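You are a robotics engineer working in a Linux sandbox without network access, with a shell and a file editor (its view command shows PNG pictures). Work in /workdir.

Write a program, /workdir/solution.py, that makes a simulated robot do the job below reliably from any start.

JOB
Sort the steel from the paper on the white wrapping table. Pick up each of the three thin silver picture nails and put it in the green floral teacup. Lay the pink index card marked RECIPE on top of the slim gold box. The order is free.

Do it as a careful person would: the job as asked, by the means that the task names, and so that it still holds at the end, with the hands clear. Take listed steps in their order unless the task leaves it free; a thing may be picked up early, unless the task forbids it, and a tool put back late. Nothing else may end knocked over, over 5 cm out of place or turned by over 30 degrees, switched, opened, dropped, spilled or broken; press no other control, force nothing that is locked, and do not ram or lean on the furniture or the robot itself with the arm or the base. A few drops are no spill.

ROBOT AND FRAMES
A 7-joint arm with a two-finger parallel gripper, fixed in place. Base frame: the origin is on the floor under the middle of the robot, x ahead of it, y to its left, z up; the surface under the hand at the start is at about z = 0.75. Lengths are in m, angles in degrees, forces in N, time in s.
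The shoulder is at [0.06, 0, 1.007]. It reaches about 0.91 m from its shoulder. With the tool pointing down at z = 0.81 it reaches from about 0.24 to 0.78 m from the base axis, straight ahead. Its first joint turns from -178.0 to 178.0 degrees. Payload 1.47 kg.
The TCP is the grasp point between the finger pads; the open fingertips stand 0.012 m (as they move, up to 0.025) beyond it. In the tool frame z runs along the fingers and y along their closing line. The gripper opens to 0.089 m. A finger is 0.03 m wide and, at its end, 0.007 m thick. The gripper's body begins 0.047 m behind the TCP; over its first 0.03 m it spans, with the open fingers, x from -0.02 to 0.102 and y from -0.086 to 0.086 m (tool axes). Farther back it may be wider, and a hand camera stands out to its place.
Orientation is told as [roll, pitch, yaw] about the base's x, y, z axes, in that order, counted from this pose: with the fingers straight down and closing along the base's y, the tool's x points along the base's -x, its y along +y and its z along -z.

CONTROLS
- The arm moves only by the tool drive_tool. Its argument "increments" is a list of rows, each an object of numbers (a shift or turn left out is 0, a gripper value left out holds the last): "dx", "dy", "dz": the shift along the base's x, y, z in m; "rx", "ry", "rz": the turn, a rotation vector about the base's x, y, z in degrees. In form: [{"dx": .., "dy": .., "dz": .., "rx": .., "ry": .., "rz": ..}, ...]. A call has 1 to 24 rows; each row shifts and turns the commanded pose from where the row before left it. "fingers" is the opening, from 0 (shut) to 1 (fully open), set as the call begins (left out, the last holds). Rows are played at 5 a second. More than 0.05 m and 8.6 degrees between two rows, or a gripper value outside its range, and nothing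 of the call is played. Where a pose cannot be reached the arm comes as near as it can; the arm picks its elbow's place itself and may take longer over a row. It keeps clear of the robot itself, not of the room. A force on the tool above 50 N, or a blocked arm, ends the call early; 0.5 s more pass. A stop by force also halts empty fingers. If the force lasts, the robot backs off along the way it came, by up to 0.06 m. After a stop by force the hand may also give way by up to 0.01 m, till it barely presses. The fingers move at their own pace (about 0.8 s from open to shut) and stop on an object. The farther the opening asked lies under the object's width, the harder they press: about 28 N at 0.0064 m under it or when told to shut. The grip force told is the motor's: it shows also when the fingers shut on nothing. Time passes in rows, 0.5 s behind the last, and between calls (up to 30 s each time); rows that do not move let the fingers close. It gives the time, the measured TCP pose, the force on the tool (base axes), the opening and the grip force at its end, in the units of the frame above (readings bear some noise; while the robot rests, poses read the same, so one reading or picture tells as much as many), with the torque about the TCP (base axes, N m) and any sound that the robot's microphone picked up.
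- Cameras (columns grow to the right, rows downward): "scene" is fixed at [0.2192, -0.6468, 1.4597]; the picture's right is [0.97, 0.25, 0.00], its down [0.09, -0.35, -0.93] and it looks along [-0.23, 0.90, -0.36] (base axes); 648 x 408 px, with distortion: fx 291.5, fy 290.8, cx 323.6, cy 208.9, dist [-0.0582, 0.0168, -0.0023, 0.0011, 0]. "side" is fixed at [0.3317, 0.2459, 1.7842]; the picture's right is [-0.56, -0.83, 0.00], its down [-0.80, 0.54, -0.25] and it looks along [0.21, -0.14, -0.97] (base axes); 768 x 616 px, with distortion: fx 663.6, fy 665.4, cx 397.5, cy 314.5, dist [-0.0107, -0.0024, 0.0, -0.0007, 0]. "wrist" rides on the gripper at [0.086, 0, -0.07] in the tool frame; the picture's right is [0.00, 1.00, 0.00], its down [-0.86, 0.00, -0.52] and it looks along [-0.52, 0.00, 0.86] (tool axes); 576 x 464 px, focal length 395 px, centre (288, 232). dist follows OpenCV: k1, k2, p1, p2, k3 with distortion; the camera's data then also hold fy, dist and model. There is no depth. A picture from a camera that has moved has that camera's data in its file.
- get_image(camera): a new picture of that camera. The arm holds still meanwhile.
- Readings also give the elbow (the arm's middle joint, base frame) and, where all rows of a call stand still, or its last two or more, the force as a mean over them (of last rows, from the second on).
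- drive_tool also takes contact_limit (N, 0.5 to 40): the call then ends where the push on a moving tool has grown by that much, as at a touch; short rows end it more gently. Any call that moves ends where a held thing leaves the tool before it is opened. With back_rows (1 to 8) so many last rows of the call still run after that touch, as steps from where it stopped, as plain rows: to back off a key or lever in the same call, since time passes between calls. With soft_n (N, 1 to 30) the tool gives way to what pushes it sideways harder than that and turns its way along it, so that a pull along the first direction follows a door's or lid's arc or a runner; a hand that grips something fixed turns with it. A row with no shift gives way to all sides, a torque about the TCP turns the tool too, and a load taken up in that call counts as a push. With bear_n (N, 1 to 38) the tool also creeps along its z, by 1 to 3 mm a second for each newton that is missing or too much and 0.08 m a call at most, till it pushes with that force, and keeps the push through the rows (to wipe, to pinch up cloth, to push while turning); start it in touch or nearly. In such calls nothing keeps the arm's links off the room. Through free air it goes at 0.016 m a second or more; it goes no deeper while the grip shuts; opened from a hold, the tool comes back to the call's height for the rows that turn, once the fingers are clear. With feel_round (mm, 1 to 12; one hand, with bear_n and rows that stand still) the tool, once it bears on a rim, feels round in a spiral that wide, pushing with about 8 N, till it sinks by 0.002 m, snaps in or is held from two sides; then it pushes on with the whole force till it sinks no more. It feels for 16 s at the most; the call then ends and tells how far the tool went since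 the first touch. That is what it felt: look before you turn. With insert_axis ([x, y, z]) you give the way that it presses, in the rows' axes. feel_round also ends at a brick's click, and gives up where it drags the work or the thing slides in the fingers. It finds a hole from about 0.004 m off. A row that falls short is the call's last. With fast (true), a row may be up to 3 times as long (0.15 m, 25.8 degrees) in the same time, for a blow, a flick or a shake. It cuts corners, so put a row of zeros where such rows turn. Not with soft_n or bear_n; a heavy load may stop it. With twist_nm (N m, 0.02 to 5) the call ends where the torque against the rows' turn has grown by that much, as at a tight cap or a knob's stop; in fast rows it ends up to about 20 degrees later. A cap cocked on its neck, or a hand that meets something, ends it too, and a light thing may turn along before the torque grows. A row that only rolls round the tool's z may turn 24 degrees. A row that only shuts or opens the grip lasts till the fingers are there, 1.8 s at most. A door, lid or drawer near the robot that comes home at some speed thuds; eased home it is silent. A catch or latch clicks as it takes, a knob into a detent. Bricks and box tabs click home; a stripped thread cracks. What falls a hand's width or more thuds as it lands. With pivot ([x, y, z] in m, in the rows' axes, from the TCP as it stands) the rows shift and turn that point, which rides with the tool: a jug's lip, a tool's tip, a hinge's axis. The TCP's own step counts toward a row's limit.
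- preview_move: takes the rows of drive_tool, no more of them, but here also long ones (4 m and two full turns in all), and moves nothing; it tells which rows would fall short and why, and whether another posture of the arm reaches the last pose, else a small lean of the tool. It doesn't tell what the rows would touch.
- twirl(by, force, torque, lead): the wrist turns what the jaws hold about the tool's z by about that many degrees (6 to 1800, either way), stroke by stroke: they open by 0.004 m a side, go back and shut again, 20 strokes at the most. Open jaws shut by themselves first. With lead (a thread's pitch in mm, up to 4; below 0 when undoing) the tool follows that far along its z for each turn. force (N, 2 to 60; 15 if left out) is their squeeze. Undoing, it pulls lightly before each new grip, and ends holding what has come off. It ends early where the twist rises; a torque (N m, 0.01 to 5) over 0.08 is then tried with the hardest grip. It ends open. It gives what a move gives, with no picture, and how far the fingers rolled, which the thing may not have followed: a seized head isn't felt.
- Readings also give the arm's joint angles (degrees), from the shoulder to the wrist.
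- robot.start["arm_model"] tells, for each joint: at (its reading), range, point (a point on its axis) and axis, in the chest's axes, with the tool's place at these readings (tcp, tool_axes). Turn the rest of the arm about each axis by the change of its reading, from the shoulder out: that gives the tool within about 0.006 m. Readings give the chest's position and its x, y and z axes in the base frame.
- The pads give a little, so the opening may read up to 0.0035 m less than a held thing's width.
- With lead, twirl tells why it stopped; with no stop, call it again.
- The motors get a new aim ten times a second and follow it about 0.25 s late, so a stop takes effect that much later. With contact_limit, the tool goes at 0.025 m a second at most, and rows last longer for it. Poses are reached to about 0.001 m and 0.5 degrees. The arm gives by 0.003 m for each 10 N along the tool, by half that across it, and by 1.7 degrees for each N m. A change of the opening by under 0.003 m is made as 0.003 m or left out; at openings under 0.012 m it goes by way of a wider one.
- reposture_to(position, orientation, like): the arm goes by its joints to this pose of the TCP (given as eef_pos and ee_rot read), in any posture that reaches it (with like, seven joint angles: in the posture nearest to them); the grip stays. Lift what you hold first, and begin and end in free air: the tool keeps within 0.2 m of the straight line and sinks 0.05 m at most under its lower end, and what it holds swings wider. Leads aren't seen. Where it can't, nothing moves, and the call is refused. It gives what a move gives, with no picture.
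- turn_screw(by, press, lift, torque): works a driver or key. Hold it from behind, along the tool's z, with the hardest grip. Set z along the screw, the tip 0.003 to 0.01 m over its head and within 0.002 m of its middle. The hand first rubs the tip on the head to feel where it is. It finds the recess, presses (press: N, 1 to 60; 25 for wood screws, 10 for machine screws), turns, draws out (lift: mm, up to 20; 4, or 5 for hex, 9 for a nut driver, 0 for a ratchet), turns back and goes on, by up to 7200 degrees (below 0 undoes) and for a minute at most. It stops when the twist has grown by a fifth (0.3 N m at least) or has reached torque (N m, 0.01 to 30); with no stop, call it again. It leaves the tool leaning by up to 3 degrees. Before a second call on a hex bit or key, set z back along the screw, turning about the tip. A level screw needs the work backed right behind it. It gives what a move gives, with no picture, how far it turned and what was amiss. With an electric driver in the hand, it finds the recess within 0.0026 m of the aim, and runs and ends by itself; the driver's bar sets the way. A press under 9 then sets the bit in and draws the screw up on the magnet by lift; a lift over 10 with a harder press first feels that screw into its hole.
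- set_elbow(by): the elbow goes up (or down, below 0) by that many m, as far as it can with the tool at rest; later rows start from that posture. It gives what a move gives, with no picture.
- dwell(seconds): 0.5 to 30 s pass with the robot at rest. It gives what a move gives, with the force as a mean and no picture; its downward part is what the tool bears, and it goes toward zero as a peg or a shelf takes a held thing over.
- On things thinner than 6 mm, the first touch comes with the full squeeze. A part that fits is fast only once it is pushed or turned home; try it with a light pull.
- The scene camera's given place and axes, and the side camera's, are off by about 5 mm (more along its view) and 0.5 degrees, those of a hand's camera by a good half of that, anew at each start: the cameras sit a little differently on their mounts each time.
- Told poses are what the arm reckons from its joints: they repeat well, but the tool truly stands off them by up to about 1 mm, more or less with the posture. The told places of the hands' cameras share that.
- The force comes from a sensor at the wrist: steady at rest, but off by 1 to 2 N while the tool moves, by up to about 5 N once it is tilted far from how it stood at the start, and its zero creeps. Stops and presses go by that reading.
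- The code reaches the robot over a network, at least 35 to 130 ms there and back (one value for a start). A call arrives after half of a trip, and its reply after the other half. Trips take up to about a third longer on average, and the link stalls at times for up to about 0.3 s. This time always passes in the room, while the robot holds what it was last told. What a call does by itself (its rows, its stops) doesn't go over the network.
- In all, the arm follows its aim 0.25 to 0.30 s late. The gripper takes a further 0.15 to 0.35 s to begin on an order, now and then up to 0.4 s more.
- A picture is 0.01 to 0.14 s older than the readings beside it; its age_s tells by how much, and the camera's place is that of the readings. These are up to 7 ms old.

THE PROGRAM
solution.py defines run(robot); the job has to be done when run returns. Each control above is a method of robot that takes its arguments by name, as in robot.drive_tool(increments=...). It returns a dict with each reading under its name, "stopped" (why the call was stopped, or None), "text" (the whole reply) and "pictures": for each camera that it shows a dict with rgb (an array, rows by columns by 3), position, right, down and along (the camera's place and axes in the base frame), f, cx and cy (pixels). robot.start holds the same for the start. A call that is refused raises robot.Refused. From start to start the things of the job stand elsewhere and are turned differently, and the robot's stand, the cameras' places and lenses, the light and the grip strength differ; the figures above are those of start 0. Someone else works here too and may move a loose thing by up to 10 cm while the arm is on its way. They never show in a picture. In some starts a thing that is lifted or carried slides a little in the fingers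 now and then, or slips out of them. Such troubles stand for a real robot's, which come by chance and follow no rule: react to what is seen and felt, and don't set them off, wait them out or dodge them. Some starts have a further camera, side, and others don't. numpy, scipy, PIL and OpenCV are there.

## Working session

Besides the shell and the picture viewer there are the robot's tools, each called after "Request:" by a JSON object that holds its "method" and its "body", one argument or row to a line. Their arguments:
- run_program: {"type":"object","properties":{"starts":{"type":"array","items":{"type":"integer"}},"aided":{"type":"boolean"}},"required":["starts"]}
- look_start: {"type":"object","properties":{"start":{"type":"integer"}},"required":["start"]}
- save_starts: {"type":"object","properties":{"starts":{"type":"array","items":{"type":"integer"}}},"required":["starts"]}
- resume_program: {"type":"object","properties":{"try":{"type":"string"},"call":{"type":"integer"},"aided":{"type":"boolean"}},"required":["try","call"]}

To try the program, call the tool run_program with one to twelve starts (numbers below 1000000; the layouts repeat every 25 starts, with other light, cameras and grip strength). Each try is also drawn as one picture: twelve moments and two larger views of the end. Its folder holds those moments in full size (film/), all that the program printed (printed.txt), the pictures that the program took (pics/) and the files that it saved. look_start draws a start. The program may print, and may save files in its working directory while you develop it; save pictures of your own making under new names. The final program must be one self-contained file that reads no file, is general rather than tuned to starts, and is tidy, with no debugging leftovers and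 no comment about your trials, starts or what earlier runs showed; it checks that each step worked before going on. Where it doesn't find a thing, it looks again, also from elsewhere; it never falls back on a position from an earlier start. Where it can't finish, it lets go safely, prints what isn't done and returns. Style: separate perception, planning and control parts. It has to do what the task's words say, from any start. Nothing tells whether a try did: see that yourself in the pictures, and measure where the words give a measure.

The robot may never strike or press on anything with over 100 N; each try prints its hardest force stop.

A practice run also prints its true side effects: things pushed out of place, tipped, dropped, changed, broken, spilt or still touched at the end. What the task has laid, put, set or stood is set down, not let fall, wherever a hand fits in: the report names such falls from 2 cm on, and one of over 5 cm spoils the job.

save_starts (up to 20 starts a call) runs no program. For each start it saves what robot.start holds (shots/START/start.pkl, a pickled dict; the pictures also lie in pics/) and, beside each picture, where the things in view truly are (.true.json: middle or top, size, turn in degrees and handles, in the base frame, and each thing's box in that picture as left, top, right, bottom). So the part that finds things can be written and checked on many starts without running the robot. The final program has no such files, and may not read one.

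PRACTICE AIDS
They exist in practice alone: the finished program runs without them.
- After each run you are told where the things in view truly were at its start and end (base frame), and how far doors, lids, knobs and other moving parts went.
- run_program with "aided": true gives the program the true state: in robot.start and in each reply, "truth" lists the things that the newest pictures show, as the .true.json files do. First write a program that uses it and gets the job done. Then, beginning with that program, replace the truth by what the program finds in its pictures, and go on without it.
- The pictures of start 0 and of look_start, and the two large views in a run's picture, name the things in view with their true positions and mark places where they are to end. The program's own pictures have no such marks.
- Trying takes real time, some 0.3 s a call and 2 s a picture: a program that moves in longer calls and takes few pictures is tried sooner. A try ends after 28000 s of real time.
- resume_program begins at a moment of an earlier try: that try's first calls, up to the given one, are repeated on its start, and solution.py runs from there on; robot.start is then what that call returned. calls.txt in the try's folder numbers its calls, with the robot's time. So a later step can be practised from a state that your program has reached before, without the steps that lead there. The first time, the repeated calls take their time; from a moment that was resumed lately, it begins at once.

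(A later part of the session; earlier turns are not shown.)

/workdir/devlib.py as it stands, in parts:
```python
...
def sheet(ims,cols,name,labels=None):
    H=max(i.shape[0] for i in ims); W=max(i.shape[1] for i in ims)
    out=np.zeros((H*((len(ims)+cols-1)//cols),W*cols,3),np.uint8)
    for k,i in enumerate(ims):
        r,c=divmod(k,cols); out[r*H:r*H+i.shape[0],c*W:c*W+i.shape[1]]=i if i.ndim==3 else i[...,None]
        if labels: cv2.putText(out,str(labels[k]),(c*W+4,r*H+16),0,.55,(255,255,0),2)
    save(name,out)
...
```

Request:
{"method": "run_program", "body": {
  "starts": [1000,1001,1002,1003,1004,1006,1009,1010,1012,1013,1014,1017]
}}

```text
start 1000: the program ran to its end; ended at 251 s after 157 calls; force stops 0; side effects: none; picture: runs/019_start1000/film.png
truly, at the start (base frame, m): picture nail middle [0.532, 0.297, 0.752], turned -114.0 degrees; floral teacup middle [0.345, 0.11, 0.778], turned -52.0 degrees; picture nail middle [0.687, 0.055, 0.752], turned 42.0 degrees; picture nail middle [0.446, 0.286, 0.752], turned -47.0 degrees; index card middle [0.319, 0.294, 0.751], turned -75.0 degrees; slim gold box middle [0.795, 0.043, 0.758], turned -54.0 degrees
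truly, at the end (base frame, m): picture nail middle [0.34, 0.121, 0.764], turned -160.0 degrees; floral teacup middle [0.345, 0.11, 0.778], turned -52.0 degrees; picture nail middle [0.339, 0.119, 0.759], turned 17.0 degrees; picture nail middle [0.337, 0.111, 0.781], turned -90.0 degrees; index card middle [0.793, 0.059, 0.767], turned -54.0 degrees; slim gold box middle [0.795, 0.043, 0.758], turned -54.0 degrees; ballpoint pen middle [0.75, -0.085, 0.833], turned -52.0 degrees; invoice middle [0.76, -0.125, 0.75], its own corners [[0.815, -0.017, 0.75], [0.677, -0.036, 0.75], [0.705, -0.234, 0.75], [0.843, -0.215, 0.75]], 100% lying open; pack of paper napkins middle [0.762, -0.251, 0.889], turned -115.0 degrees; sleeve of brass eyelets middle [0.79, 0.295, 0.756], turned 180.0 degrees; ballpoint pen middle [1.01, -0.02, 0.756], turned -20.0 degrees; sleeve of brass eyelets middle [0.79, 0.325, 0.756], turned 180.0 degrees; large gift box lid middle [0.795, -0.315, 0.812], turned -126.0 degrees; small gift box lid middle [0.77, -0.338, 0.872], turned -112.0 degrees; medium gift box lid middle [0.762, -0.335, 0.849], turned -114.0 degrees; small gift box middle [0.77, -0.338, 0.866], turned -112.0 degrees
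truly, parts that move: eyelet press ram slides from 0 (shut) to 42 (open) mm: -0 at the start, -0 to -0 on the way, -0 at the end; eyelet press lever turns from 0 (shut) to 62 (open) degrees: -0 at the start, -0 to -0 on the way, -0 at the end
Done: the nails are in the cup and the card lies on the gold box.

start 1001: the program ran to its end; ended at 197 s after 128 calls; force stops 0; side effects: none; picture: runs/019_start1001/film.png
truly, at the start (base frame, m): picture nail middle [0.593, 0.199, 0.752], turned 41.0 degrees; floral teacup middle [0.337, 0.028, 0.778], turned 103.0 degrees; picture nail middle [0.392, 0.202, 0.752], turned -86.0 degrees; picture nail middle [0.764, 0.208, 0.752], turned -32.0 degrees; index card middle [0.355, 0.497, 0.751], turned 71.0 degrees; slim gold box middle [0.795, 0.043, 0.758], turned -54.0 degrees; wooden gift tag middle [0.6, 0.41, 0.752], turned -84.0 degrees; leather key fob middle [0.59, 0.48, 0.752], turned -95.0 degrees; wooden gift tag middle [0.6, 0.35, 0.752], turned -90.0 degrees; badge blank middle [0.55, 0.57, 0.753], turned -180.0 degrees
truly, at the end (base frame, m): picture nail middle [0.343, 0.014, 0.765], turned -1.0 degrees; floral teacup middle [0.337, 0.028, 0.778], turned 103.0 degrees; picture nail middle [0.34, 0.018, 0.759], turned 175.0 degrees; picture nail middle [0.333, 0.02, 0.785], turned 2.0 degrees; index card middle [0.794, 0.058, 0.767], turned -53.0 degrees; slim gold box middle [0.795, 0.043, 0.758], turned -54.0 degrees; ballpoint pen middle [0.751, -0.084, 0.833], turned -52.0 degrees; invoice middle [0.76, -0.125, 0.75], its own corners [[0.815, -0.016, 0.75], [0.677, -0.036, 0.75], [0.705, -0.234, 0.75], [0.843, -0.214, 0.75]], 100% lying open; pack of paper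 napkins middle [0.762, -0.251, 0.889], turned -115.0 degrees; sleeve of brass eyelets middle [0.79, 0.295, 0.756], turned 180.0 degrees; ballpoint pen middle [1.01, -0.02, 0.756], turned -20.0 degrees; sleeve of brass eyelets middle [0.79, 0.325, 0.756], turned 180.0 degrees; large gift box lid middle [0.795, -0.315, 0.812], turned -126.0 degrees; small gift box lid middle [0.77, -0.338, 0.872], turned -112.0 degrees; medium gift box lid middle [0.762, -0.335, 0.849], turned -114.0 degrees; small gift box middle [0.77, -0.338, 0.866], turned -112.0 degrees
truly, parts that move: eyelet press ram slides from 0 (shut) to 42 (open) mm: -0 at the start, -0 to -0 on the way, -0 at the end; eyelet press lever turns from 0 (shut) to 62 (open) degrees: -0 at the start, -0 to -0 on the way, -0 at the end
Done: the nails are in the cup and the card lies on the gold box.

start 1002: the program ran to its end; ended at 197 s after 128 calls; force stops 0; side effects: none; picture: runs/019_start1002/film.png
truly, at the start (base frame, m): picture nail middle [0.382, 0.267, 0.752], turned 128.0 degrees; floral teacup middle [0.364, 0.163, 0.778], turned -165.0 degrees; picture nail middle [0.265, 0.277, 0.752], turned -117.0 degrees; picture nail middle [0.485, 0.198, 0.752], turned 146.0 degrees; index card middle [0.305, 0.546, 0.751], turned 141.0 degrees; slim gold box middle [0.745, 0.143, 0.758], turned -54.0 degrees; ballpoint pen middle [0.701, 0.016, 0.833], turned -52.0 degrees
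truly, at the end (base frame, m): picture nail middle [0.373, 0.165, 0.765], turned -152.0 degrees; floral teacup middle [0.364, 0.163, 0.778], turned -165.0 degrees; picture nail middle [0.374, 0.165, 0.759], turned -159.0 degrees; picture nail middle [0.38, 0.159, 0.781], turned 121.0 degrees; index card middle [0.743, 0.162, 0.767], turned 127.0 degrees; slim gold box middle [0.745, 0.143, 0.758], turned -54.0 degrees; ballpoint pen middle [0.701, 0.016, 0.833], turned -52.0 degrees; invoice middle [0.71, -0.025, 0.75], its own corners [[0.765, 0.083, 0.75], [0.627, 0.064, 0.75], [0.655, -0.134, 0.75], [0.793, -0.115, 0.75]], 100% lying open; pack of paper napkins middle [0.712, -0.151, 0.889], turned -115.0 degrees; sleeve of brass eyelets middle [0.74, 0.395, 0.756], turned 180.0 degrees; ballpoint pen middle [0.96, 0.08, 0.756], turned -20.0 degrees; sleeve of brass eyelets middle [0.74, 0.425, 0.756], turned 180.0 degrees; large gift box lid middle [0.745, -0.215, 0.812], turned -126.0 degrees; small gift box lid middle [0.72, -0.238, 0.872], turned -112.0 degrees; medium gift box lid middle [0.712, -0.235, 0.849], turned -114.0 degrees; small gift box middle [0.72, -0.238, 0.866], turned -112.0 degrees
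truly, parts that move: eyelet press ram slides from 0 (shut) to 42 (open) mm: -0 at the start, -0 to -0 on the way, -0 at the end; eyelet press lever turns from 0 (shut) to 62 (open) degrees: -0 at the start, -0 to -0 on the way, -0 at the end
Done: the nails are in the cup and the card lies on the gold box.

start 1003: the program ran to its end; ended at 194 s after 124 calls; force stops 0; side effects: none; picture: runs/019_start1003/film.png
truly, at the start (base frame, m): picture nail middle [0.566, 0.207, 0.752], turned 73.0 degrees; floral teacup middle [0.264, 0.224, 0.778], turned -91.0 degrees; picture nail middle [0.476, 0.182, 0.752], turned -122.0 degrees; picture nail middle [0.464, 0.347, 0.752], turned 2.0 degrees; index card middle [0.352, 0.397, 0.751], turned 103.0 degrees; slim gold box middle [0.745, 0.193, 0.758], turned -54.0 degrees; wooden gift tag middle [0.55, 0.5, 0.752], turned -90.0 degrees; wooden gift tag middle [0.55, 0.56, 0.752], turned -84.0 degrees; leather key fob middle [0.54, 0.63, 0.752], turned -95.0 degrees; wooden gift tag middle [0.66, 0.53, 0.752], turned -78.0 degrees; badge blank middle [0.5, 0.72, 0.753], turned 180.0 degrees
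truly, at the end (base frame, m): picture nail middle [0.263, 0.234, 0.765], turned 55.0 degrees; floral teacup middle [0.264, 0.224, 0.778], turned -91.0 degrees; picture nail middle [0.262, 0.235, 0.759], turned -124.0 degrees; picture nail middle [0.266, 0.226, 0.783], turned -67.0 degrees; index card middle [0.742, 0.21, 0.767], turned 124.0 degrees; slim gold box middle [0.745, 0.193, 0.758], turned -54.0 degrees; ballpoint pen middle [0.701, 0.066, 0.833], turned -52.0 degrees; invoice middle [0.71, 0.025, 0.75], its own corners [[0.765, 0.133, 0.75], [0.627, 0.114, 0.75], [0.655, -0.084, 0.75], [0.793, -0.065, 0.75]], 100% lying open; pack of paper napkins middle [0.712, -0.101, 0.889], turned -115.0 degrees; sleeve of brass eyelets middle [0.74, 0.445, 0.756], turned 180.0 degrees; ballpoint pen middle [0.96, 0.13, 0.756], turned -20.0 degrees; sleeve of brass eyelets middle [0.74, 0.475, 0.756], turned 180.0 degrees; large gift box lid middle [0.745, -0.165, 0.812], turned -126.0 degrees; small gift box lid middle [0.72, -0.188, 0.872], turned -112.0 degrees; medium gift box lid middle [0.712, -0.185, 0.849], turned -114.0 degrees; small gift box middle [0.72, -0.188, 0.866], turned -112.0 degrees
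truly, parts that move: eyelet press ram slides from 0 (shut) to 42 (open) mm: -0 at the start, -0 to -0 on the way, -0 at the end; eyelet press lever turns from 0 (shut) to 62 (open) degrees: -0 at the start, -0 to -0 on the way, -0 at the end
Done: the nails are in the cup and the card lies on the gold box.

start 1004: the program ran to its end; ended at 207 s after 129 calls; force stops 0; side effects: none; picture: runs/019_start1004/film.png
truly, at the start (base frame, m): picture nail middle [0.479, 0.102, 0.752], turned 112.0 degrees; floral teacup middle [0.411, -0.032, 0.778], turned -152.0 degrees; picture nail middle [0.443, 0.362, 0.752], turned 132.0 degrees; picture nail middle [0.568, 0.116, 0.752], turned 123.0 degrees; index card middle [0.298, 0.261, 0.751], turned -175.0 degrees; slim gold box middle [0.795, -0.007, 0.758], turned -54.0 degrees
truly, at the end (base frame, m): picture nail middle [0.424, -0.027, 0.765], turned 173.0 degrees; floral teacup middle [0.411, -0.032, 0.778], turned -152.0 degrees; picture nail middle [0.423, -0.025, 0.759], turned -9.0 degrees; picture nail middle [0.422, -0.037, 0.783], turned 90.0 degrees; index card middle [0.789, 0.01, 0.767], turned 126.0 degrees; slim gold box middle [0.795, -0.007, 0.758], turned -54.0 degrees; ballpoint pen middle [0.75, -0.135, 0.833], turned -52.0 degrees; invoice middle [0.76, -0.175, 0.75], its own corners [[0.815, -0.067, 0.75], [0.677, -0.086, 0.75], [0.705, -0.284, 0.75], [0.843, -0.265, 0.75]], 100% lying open; pack of paper napkins middle [0.762, -0.301, 0.889], turned -115.0 degrees; sleeve of brass eyelets middle [0.79, 0.245, 0.756], turned 180.0 degrees; ballpoint pen middle [1.01, -0.07, 0.756], turned -20.0 degrees; sleeve of brass eyelets middle [0.79, 0.275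, 0.756], turned 180.0 degrees; large gift box lid middle [0.795, -0.365, 0.812], turned -126.0 degrees; small gift box lid middle [0.77, -0.388, 0.872], turned -112.0 degrees; medium gift box lid middle [0.762, -0.385, 0.849], turned -114.0 degrees; small gift box middle [0.77, -0.388, 0.866], turned -112.0 degrees
truly, parts that move: eyelet press ram slides from 0 (shut) to 42 (open) mm: -0 at the start, -0 to -0 on the way, -0 at the end; eyelet press lever turns from 0 (shut) to 62 (open) degrees: -0 at the start, -0 to -0 on the way, -0 at the end
Done: the nails are in the cup and the card lies on the gold box.

start 1006: the program ran to its end; ended at 228 s after 143 calls; force stops 0; side effects: none; picture: runs/019_start1006/film.png
truly, at the start (base frame, m): picture nail middle [0.496, 0.247, 0.752], turned -155.0 degrees; floral teacup middle [0.39, 0.085, 0.778], turned 161.0 degrees; picture nail middle [0.416, 0.386, 0.752], turned -125.0 degrees; picture nail middle [0.581, 0.067, 0.752], turned -160.0 degrees; index card middle [0.297, 0.352, 0.751], turned -147.0 degrees; slim gold box middle [0.795, -0.007, 0.758], turned -54.0 degrees; ballpoint pen middle [0.75, -0.135, 0.833], turned -52.0 degrees
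truly, at the end (base frame, m): picture nail middle [0.398, 0.08, 0.765], turned -166.0 degrees; floral teacup middle [0.39, 0.085, 0.778], turned 161.0 degrees; picture nail middle [0.399, 0.081, 0.759], turned -162.0 degrees; picture nail middle [0.402, 0.071, 0.782], turned 102.0 degrees; index card middle [0.793, 0.009, 0.767], turned -54.0 degrees; slim gold box middle [0.795, -0.007, 0.758], turned -54.0 degrees; ballpoint pen middle [0.75, -0.135, 0.833], turned -52.0 degrees; invoice middle [0.76, -0.175, 0.75], its own corners [[0.815, -0.067, 0.75], [0.677, -0.086, 0.75], [0.705, -0.284, 0.75], [0.843, -0.265, 0.75]], 100% lying open; pack of paper napkins middle [0.762, -0.301, 0.889], turned -115.0 degrees; sleeve of brass eyelets middle [0.79, 0.245, 0.756], turned 180.0 degrees; ballpoint pen middle [1.01, -0.07, 0.756], turned -20.0 degrees; sleeve of brass eyelets middle [0.79, 0.275, 0.756], turned 180.0 degrees; large gift box lid middle [0.795, -0.365, 0.812], turned -126.0 degrees; small gift box lid middle [0.77, -0.388, 0.872], turned -112.0 degrees; medium gift box lid middle [0.762, -0.385, 0.849], turned -114.0 degrees; wooden gift tag middle [0.6, 0.3, 0.752], turned -90.0 degrees
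truly, parts that move: eyelet press ram slides from 0 (shut) to 42 (open) mm: -0 at the start, -0 to -0 on the way, -0 at the end; eyelet press lever turns from 0 (shut) to 62 (open) degrees: -0 at the start, -0 to -0 on the way, -0 at the end
Done: the nails are in the cup and the card lies on the gold box.

start 1009: the program ran to its end; ended at 396 s after 234 calls; force stops 0; side effects: none; picture: runs/019_start1009/film.png
truly, at the start (base frame, m): picture nail middle [0.465, 0.214, 0.752], turned -124.0 degrees; floral teacup middle [0.343, 0.274, 0.778], turned 72.0 degrees; picture nail middle [0.363, 0.059, 0.752], turned -121.0 degrees; picture nail middle [0.804, 0.174, 0.752], turned 119.0 degrees; index card middle [0.481, 0.42, 0.751], turned 93.0 degrees; slim gold box middle [0.795, 0.043, 0.758], turned -54.0 degrees; wooden gift tag middle [0.6, 0.35, 0.752], turned -90.0 degrees; wooden gift tag middle [0.6, 0.41, 0.752], turned -84.0 degrees
truly, at the end (base frame, m): picture nail middle [0.338, 0.26, 0.764], turned -145.0 degrees; floral teacup middle [0.343, 0.274, 0.778], turned 72.0 degrees; picture nail middle [0.338, 0.262, 0.759], turned -144.0 degrees; picture nail middle [0.327, 0.257, 0.783], turned -131.0 degrees; index card middle [0.795, 0.057, 0.767], turned 127.0 degrees; slim gold box middle [0.795, 0.043, 0.758], turned -54.0 degrees; ballpoint pen middle [0.75, -0.085, 0.833], turned -52.0 degrees; invoice middle [0.76, -0.125, 0.75], its own corners [[0.815, -0.017, 0.75], [0.677, -0.036, 0.75], [0.705, -0.234, 0.75], [0.843, -0.215, 0.75]], 100% lying open; pack of paper napkins middle [0.762, -0.251, 0.889], turned -115.0 degrees; sleeve of brass eyelets middle [0.79, 0.295, 0.756], turned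 180.0 degrees; ballpoint pen middle [1.01, -0.02, 0.756], turned -20.0 degrees; sleeve of brass eyelets middle [0.79, 0.325, 0.756], turned 180.0 degrees; large gift box lid middle [0.795, -0.315, 0.812], turned -126.0 degrees; small gift box lid middle [0.77, -0.338, 0.872], turned -112.0 degrees; medium gift box lid middle [0.762, -0.335, 0.849], turned -114.0 degrees; medium gift box middle [0.762, -0.335, 0.841], turned -114.0 degrees
truly, parts that move: eyelet press ram slides from 0 (shut) to 42 (open) mm: -0 at the start, -0 to -0 on the way, -0 at the end; eyelet press lever turns from 0 (shut) to 62 (open) degrees: -0 at the start, -0 to -0 on the way, -0 at the end
Setback: it slipped out of the fingers
Setback: it slipped out of the fingers
Done: the nails are in the cup and the card lies on the gold box.

start 1010: the program ran to its end; ended at 196 s after 128 calls; force stops 0; side effects: none; picture: runs/019_start1010/film.png
truly, at the start (base frame, m): picture nail middle [0.451, 0.523, 0.752], turned -171.0 degrees; floral teacup middle [0.287, 0.137, 0.778], turned -16.0 degrees; picture nail middle [0.221, 0.356, 0.752], turned -63.0 degrees; picture nail middle [0.576, 0.35, 0.752], turned 154.0 degrees; index card middle [0.407, 0.432, 0.751], turned 176.0 degrees; slim gold box middle [0.745, 0.143, 0.758], turned -54.0 degrees; wooden gift tag middle [0.55, 0.45, 0.752], turned -90.0 degrees; wooden gift tag middle [0.55, 0.51, 0.752], turned -84.0 degrees; leather key fob middle [0.54, 0.58, 0.752], turned -95.0 degrees; badge blank middle [0.5, 0.67, 0.753], turned 180.0 degrees
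truly, at the end (base frame, m): picture nail middle [0.277, 0.14, 0.766], turned -149.0 degrees; floral teacup middle [0.287, 0.137, 0.778], turned -16.0 degrees; picture nail middle [0.278, 0.14, 0.76], turned -154.0 degrees; picture nail middle [0.275, 0.131, 0.781], turned 93.0 degrees; index card middle [0.744, 0.16, 0.767], turned 126.0 degrees; slim gold box middle [0.745, 0.143, 0.758], turned -54.0 degrees; ballpoint pen middle [0.701, 0.016, 0.833], turned -52.0 degrees; invoice middle [0.71, -0.025, 0.75], its own corners [[0.765, 0.083, 0.75], [0.627, 0.064, 0.75], [0.655, -0.134, 0.75], [0.793, -0.115, 0.75]], 100% lying open; pack of paper napkins middle [0.712, -0.151, 0.889], turned -115.0 degrees; sleeve of brass eyelets middle [0.74, 0.395, 0.756], turned 180.0 degrees; ballpoint pen middle [0.96, 0.08, 0.756], turned -20.0 degrees; sleeve of brass eyelets middle [0.74, 0.425, 0.756], turned 180.0 degrees; large gift box lid middle [0.745, -0.215, 0.812], turned -126.0 degrees; small gift box lid middle [0.72, -0.238, 0.872], turned -112.0 degrees; medium gift box lid middle [0.712, -0.235, 0.849], turned -114.0 degrees; medium gift box middle [0.712, -0.235, 0.841], turned -114.0 degrees
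truly, parts that move: eyelet press ram slides from 0 (shut) to 42 (open) mm: -0 at the start, -0 to -0 on the way, -0 at the end; eyelet press lever turns from 0 (shut) to 62 (open) degrees: -0 at the start, -0 to -0 on the way, -0 at the end
Done: the nails are in the cup and the card lies on the gold box.

start 1012: the program ran to its end; ended at 203 s after 129 calls; force stops 0; side effects: none; picture: runs/019_start1012/film.png
truly, at the start (base frame, m): picture nail middle [0.716, 0.097, 0.752], turned 112.0 degrees; floral teacup middle [0.325, 0.014, 0.778], turned -117.0 degrees; picture nail middle [0.642, 0.272, 0.752], turned -62.0 degrees; picture nail middle [0.614, 0.099, 0.752], turned 124.0 degrees; index card middle [0.371, 0.31, 0.751], turned 48.0 degrees; slim gold box middle [0.745, -0.007, 0.758], turned -54.0 degrees; pack of paper napkins middle [0.712, -0.301, 0.889], turned -115.0 degrees; ballpoint pen middle [0.7, -0.134, 0.833], turned -52.0 degrees
truly, at the end (base frame, m): picture nail middle [0.327, 0.023, 0.765], turned -176.0 degrees; floral teacup middle [0.325, 0.014, 0.778], turned -117.0 degrees; picture nail middle [0.329, 0.024, 0.759], turned -1.0 degrees; picture nail middle [0.322, 0.019, 0.782], turned -121.0 degrees; index card middle [0.741, 0.01, 0.767], turned -55.0 degrees; slim gold box middle [0.745, -0.007, 0.758], turned -54.0 degrees; ballpoint pen middle [0.7, -0.134, 0.833], turned -52.0 degrees; invoice middle [0.71, -0.175, 0.75], its own corners [[0.765, -0.067, 0.75], [0.627, -0.086, 0.75], [0.655, -0.284, 0.75], [0.793, -0.265, 0.75]], 100% lying open; pack of paper napkins middle [0.712, -0.301, 0.889], turned -115.0 degrees; sleeve of brass eyelets middle [0.74, 0.245, 0.756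], turned 180.0 degrees; ballpoint pen middle [0.96, -0.07, 0.756], turned -20.0 degrees; sleeve of brass eyelets middle [0.74, 0.275, 0.756], turned 180.0 degrees; large gift box lid middle [0.745, -0.365, 0.812], turned -126.0 degrees; small gift box lid middle [0.72, -0.388, 0.872], turned -112.0 degrees; medium gift box lid middle [0.712, -0.385, 0.849], turned -114.0 degrees; small gift box middle [0.72, -0.388, 0.866], turned -112.0 degrees
truly, parts that move: eyelet press ram slides from 0 (shut) to 42 (open) mm: -0 at the start, -0 to -0 on the way, -0 at the end; eyelet press lever turns from 0 (shut) to 62 (open) degrees: -0 at the start, -0 to -0 on the way, -0 at the end
Done: the nails are in the cup and the card lies on the gold box.

start 1013: the program ran to its end; ended at 238 s after 147 calls; force stops 0; side effects: none; picture: runs/019_start1013/film.png
truly, at the start (base frame, m): picture nail middle [0.479, 0.166, 0.752], turned 148.0 degrees; floral teacup middle [0.357, 0.092, 0.778], turned 45.0 degrees; picture nail middle [0.72, 0.274, 0.752], turned 78.0 degrees; picture nail middle [0.614, 0.195, 0.752], turned -133.0 degrees; index card middle [0.296, 0.335, 0.751], turned -99.0 degrees; slim gold box middle [0.795, 0.043, 0.758], turned -54.0 degrees; wooden gift tag middle [0.6, 0.35, 0.752], turned -90.0 degrees; wooden gift tag middle [0.6, 0.41, 0.752], turned -84.0 degrees
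truly, at the end (base frame, m): picture nail middle [0.35, 0.083, 0.765], turned -170.0 degrees; floral teacup middle [0.357, 0.092, 0.778], turned 45.0 degrees; picture nail middle [0.349, 0.086, 0.759], turned 136.0 degrees; picture nail middle [0.348, 0.076, 0.781], turned 82.0 degrees; index card middle [0.792, 0.059, 0.767], turned -53.0 degrees; slim gold box middle [0.795, 0.043, 0.758], turned -54.0 degrees; ballpoint pen middle [0.75, -0.085, 0.833], turned -52.0 degrees; invoice middle [0.76, -0.125, 0.75], its own corners [[0.815, -0.017, 0.75], [0.677, -0.036, 0.75], [0.705, -0.234, 0.75], [0.843, -0.215, 0.75]], 100% lying open; pack of paper napkins middle [0.762, -0.251, 0.889], turned -115.0 degrees; sleeve of brass eyelets middle [0.79, 0.295, 0.756], turned 180.0 degrees; ballpoint pen middle [1.01, -0.02, 0.756], turned -20.0 degrees; sleeve of brass eyelets middle [0.79, 0.325, 0.756], turned 180.0 degrees; large gift box lid middle [0.795, -0.315, 0.812], turned -126.0 degrees; small gift box lid middle [0.77, -0.338, 0.872], turned -112.0 degrees; medium gift box lid middle [0.762, -0.335, 0.849], turned -114.0 degrees; medium gift box middle [0.762, -0.335, 0.841], turned -114.0 degrees
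truly, parts that move: eyelet press ram slides from 0 (shut) to 42 (open) mm: -0 at the start, -0 to -0 on the way, -0 at the end; eyelet press lever turns from 0 (shut) to 62 (open) degrees: -0 at the start, -0 to -0 on the way, -0 at the end
Done: the nails are in the cup and the card lies on the gold box.

start 1014: the program ran to its end; ended at 214 s after 137 calls; force stops 0; side effects: none; picture: runs/019_start1014/film.png
truly, at the start (base frame, m): picture nail middle [0.402, 0.272, 0.752], turned 127.0 degrees; floral teacup middle [0.281, 0.055, 0.778], turned -142.0 degrees; picture nail middle [0.676, 0.189, 0.752], turned -13.0 degrees; picture nail middle [0.744, 0.139, 0.752], turned -166.0 degrees; index card middle [0.316, 0.38, 0.751], turned -173.0 degrees; slim gold box middle [0.745, -0.007, 0.758], turned -54.0 degrees; ballpoint pen middle [0.7, -0.134, 0.833], turned -52.0 degrees; pack of paper napkins middle [0.712, -0.301, 0.889], turned -115.0 degrees; invoice middle [0.71, -0.175, 0.75], its own corners [[0.765, -0.067, 0.75], [0.627, -0.086, 0.75], [0.655, -0.284, 0.75], [0.793, -0.265, 0.75]], 100% lying open; small gift box lid middle [0.72, -0.388, 0.872], turned -112.0 degrees; medium gift box lid middle [0.712, -0.385, 0.849], turned -114.0 degrees; small gift box middle [0.72, -0.388, 0.866], turned -112.0 degrees; medium gift box middle [0.712, -0.385, 0.841], turned -114.0 degrees; large gift box lid middle [0.745, -0.365, 0.812], turned -126.0 degrees; glue blister card middle [0.645, -0.452, 0.886], turned -116.0 degrees; wooden gift tag middle [0.55, 0.3, 0.752], turned -90.0 degrees
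truly, at the end (base frame, m): picture nail middle [0.292, 0.063, 0.765], turned 10.0 degrees; floral teacup middle [0.281, 0.055, 0.778], turned -142.0 degrees; picture nail middle [0.291, 0.064, 0.759], turned 10.0 degrees; picture nail middle [0.275, 0.065, 0.784], turned -163.0 degrees; index card middle [0.742, 0.009, 0.767], turned 126.0 degrees; slim gold box middle [0.745, -0.007, 0.758], turned -54.0 degrees; ballpoint pen middle [0.7, -0.134, 0.833], turned -52.0 degrees; invoice middle [0.71, -0.175, 0.75], its own corners [[0.765, -0.067, 0.75], [0.627, -0.086, 0.75], [0.655, -0.284, 0.75], [0.793, -0.265, 0.75]], 100% lying open; pack of paper napkins middle [0.712, -0.301, 0.889], turned -115.0 degrees; sleeve of brass eyelets middle [0.74, 0.245, 0.756], turned 180.0 degrees; ballpoint pen middle [0.96, -0.07, 0.756], turned -20.0 degrees; sleeve of brass eyelets middle [0.74, 0.275, 0.756], turned 180.0 degrees; large gift box lid middle [0.745, -0.365, 0.812], turned -126.0 degrees; small gift box lid middle [0.72, -0.388, 0.872], turned -112.0 degrees; medium gift box lid middle [0.712, -0.385, 0.849], turned -114.0 degrees; wooden gift tag middle [0.55, 0.3, 0.752], turned -90.0 degrees
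truly, parts that move: eyelet press ram slides from 0 (shut) to 42 (open) mm: -0 at the start, -0 to -0 on the way, -0 at the end; eyelet press lever turns from 0 (shut) to 62 (open) degrees: -0 at the start, -0 to -0 on the way, -0 at the end
Done: the nails are in the cup and the card lies on the gold box.

start 1017: the program ran to its end; ended at 225 s after 138 calls; force stops 0; side effects: none; picture: runs/019_start1017/film.png
truly, at the start (base frame, m): picture nail middle [0.689, 0.294, 0.752], turned -47.0 degrees; floral teacup middle [0.454, 0.131, 0.778], turned -125.0 degrees; picture nail middle [0.282, 0.185, 0.752], turned -27.0 degrees; picture nail middle [0.528, 0.289, 0.752], turned -76.0 degrees; index card middle [0.429, 0.38, 0.751], turned -18.0 degrees; slim gold box middle [0.795, 0.043, 0.758], turned -54.0 degrees; wooden gift tag middle [0.6, 0.35, 0.752], turned -90.0 degrees; wooden gift tag middle [0.6, 0.41, 0.752], turned -84.0 degrees; leather key fob middle [0.59, 0.48, 0.752], turned -95.0 degrees; badge blank middle [0.55, 0.57, 0.753], turned 180.0 degrees
truly, at the end (base frame, m): picture nail middle [0.459, 0.14, 0.765], turned 18.0 degrees; floral teacup middle [0.454, 0.131, 0.778], turned -125.0 degrees; picture nail middle [0.46, 0.141, 0.759], turned 18.0 degrees; picture nail middle [0.464, 0.15, 0.782], turned -94.0 degrees; index card middle [0.792, 0.06, 0.767], turned -53.0 degrees; slim gold box middle [0.795, 0.043, 0.758], turned -54.0 degrees; ballpoint pen middle [0.75, -0.085, 0.833], turned -52.0 degrees; invoice middle [0.76, -0.125, 0.75], its own corners [[0.815, -0.017, 0.75], [0.677, -0.036, 0.75], [0.705, -0.234, 0.75], [0.843, -0.215, 0.75]], 100% lying open; pack of paper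 napkins middle [0.762, -0.251, 0.889], turned -115.0 degrees; sleeve of brass eyelets middle [0.79, 0.295, 0.756], turned 180.0 degrees; ballpoint pen middle [1.01, -0.02, 0.756], turned -20.0 degrees; sleeve of brass eyelets middle [0.79, 0.325, 0.756], turned 180.0 degrees; large gift box lid middle [0.795, -0.315, 0.812], turned -126.0 degrees; small gift box lid middle [0.77, -0.338, 0.872], turned -112.0 degrees; medium gift box lid middle [0.762, -0.335, 0.849], turned -114.0 degrees; medium gift box middle [0.762, -0.335, 0.841], turned -114.0 degrees
truly, parts that move: eyelet press ram slides from 0 (shut) to 42 (open) mm: -0 at the start, -0 to -0 on the way, -0 at the end; eyelet press lever turns from 0 (shut) to 62 (open) degrees: -0 at the start, -0 to -0 on the way, -0 at the end
Done: the nails are in the cup and the card lies on the gold box.
```

View /workdir/runs/019_start1009/film.png

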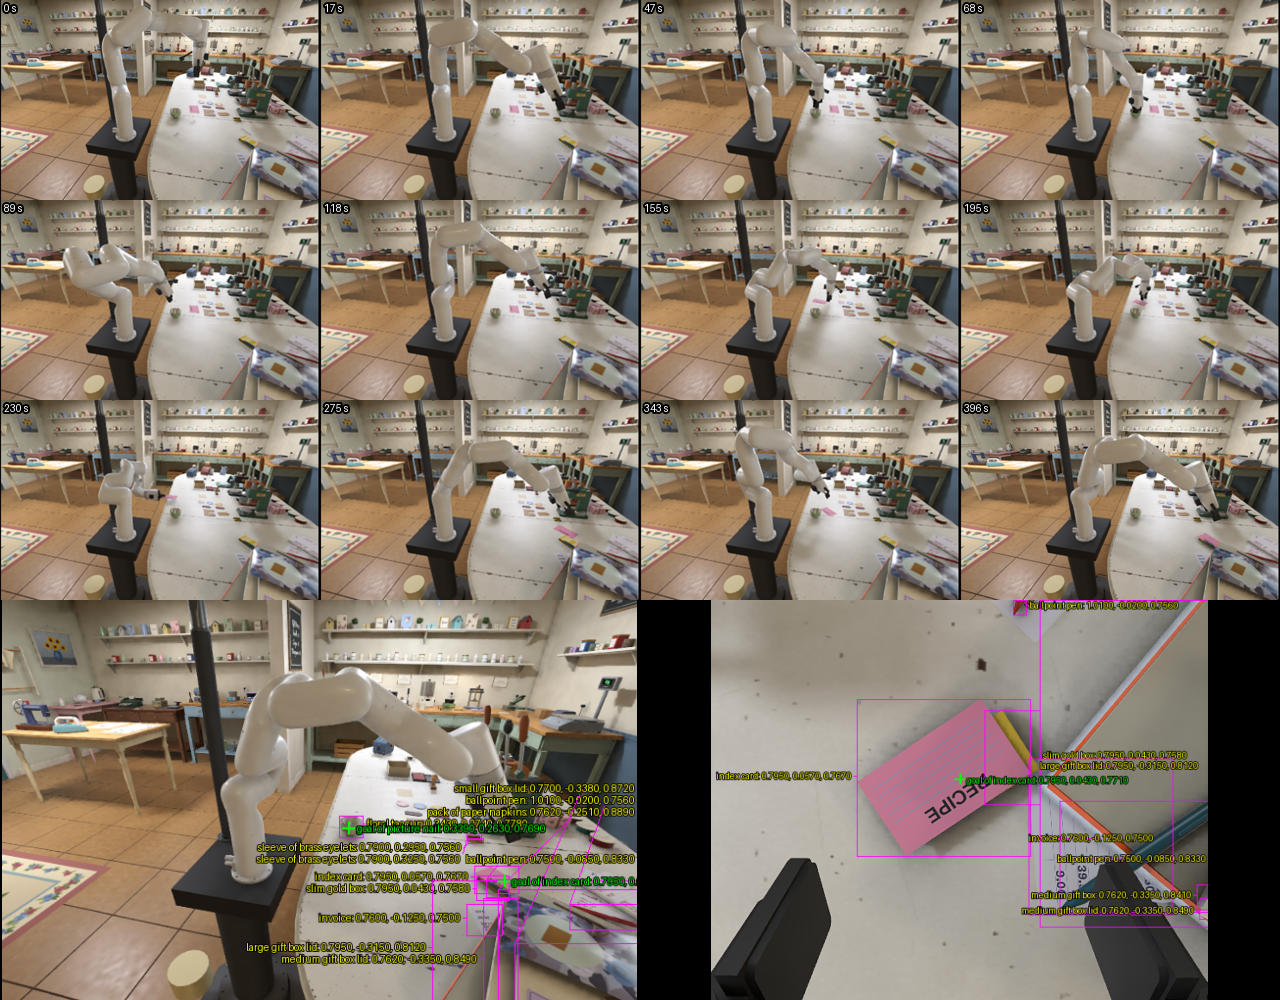

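```bash
cd /workdir && cmp solution.py final_v1.py && ls runs/019_start1009 runs/019_start1009/film && head -5 runs/019_start1009/calls.txt | cut -c1-200 && grep -n -i -E "left the tool|stopped" runs/019_start1009/calls.txt | cut -c1-220 | head -30
```

```text
runs/019_start1009:
calls.txt
film
film.png
pics
printed.txt
solution.py

runs/019_start1009/film:
00_0s.png
01_17s.png
02_47s.png
03_68s.png
04_89s.png
05_118s.png
06_155s.png
07_195s.png
08_230s.png
09_275s.png
10_343s.png
11_396s.png
1 3.7 s reposture_to
2 6.0 s drive_tool
3 6.1 s get_image
4 7.8 s drive_tool
5 7.8 s get_image
```

```bash
cd /workdir && ls runs/019_start1009/pics | head -6; ls runs/019_start1009/pics | wc -l; cat > t_final.py <<'E'
"""last close view of the cup and last view of the card, for each try of a run"""
import sys,glob,cv2,numpy as np,devlib,json
ims=[];names=[]
for d in sorted(glob.glob(f'runs/{sys.argv[1]}_*')):
    fs=sorted(glob.glob(d+'/pics/*_wrist.png')); best=None
    for f in fs:
        im=cv2.imread(f)[...,::-1]; c=np.log(cv2.GaussianBlur(im,(0,0),1).astype(np.float32)+4)
        g=c[...,1]-np.maximum(c[...,0],c[...,2]); g=(g-np.median(g))>.06
        g[300:]=0
        if g.sum()>350:
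            ys,xs=np.nonzero(g); cy,cx=np.median(ys),np.median(xs)
            if abs(cx-288)<70 and 90<cy<260 and 100<np.ptp(np.percentile(xs,[3,97]))<200: best=(im,int(cy),int(cx))
    im,cy,cx=best; im=np.pad(im,((150,150),(150,150),(0,0)))[cy:cy+300,cx:cx+300]
    last=cv2.imread(fs[-1])[...,::-1][30:330,138:438]
    ims+=[im.copy(),last.copy()]; names+=[d.split('start')[1]]*2
devlib.sheet(ims,6,'view/a.png',names)
E
python3 t_final.py 019; python3 - <<'E'
import glob,cv2,devlib
fs=sorted(glob.glob('/workdir/runs/019_start1009/pics/*_wrist.png'))
devlib.sheet([cv2.resize(cv2.imread(f)[...,::-1],None,fx=.36,fy=.36,interpolation=cv2.INTER_AREA) for f in fs[8:]],9,'/workdir/view/b.png',[f.split('/')[-1][:3] for f in fs[8:]])
E
```

```text
000_scene.json
000_scene.png
000_side.json
000_side.png
000_wrist.json
000_wrist.png
128
```

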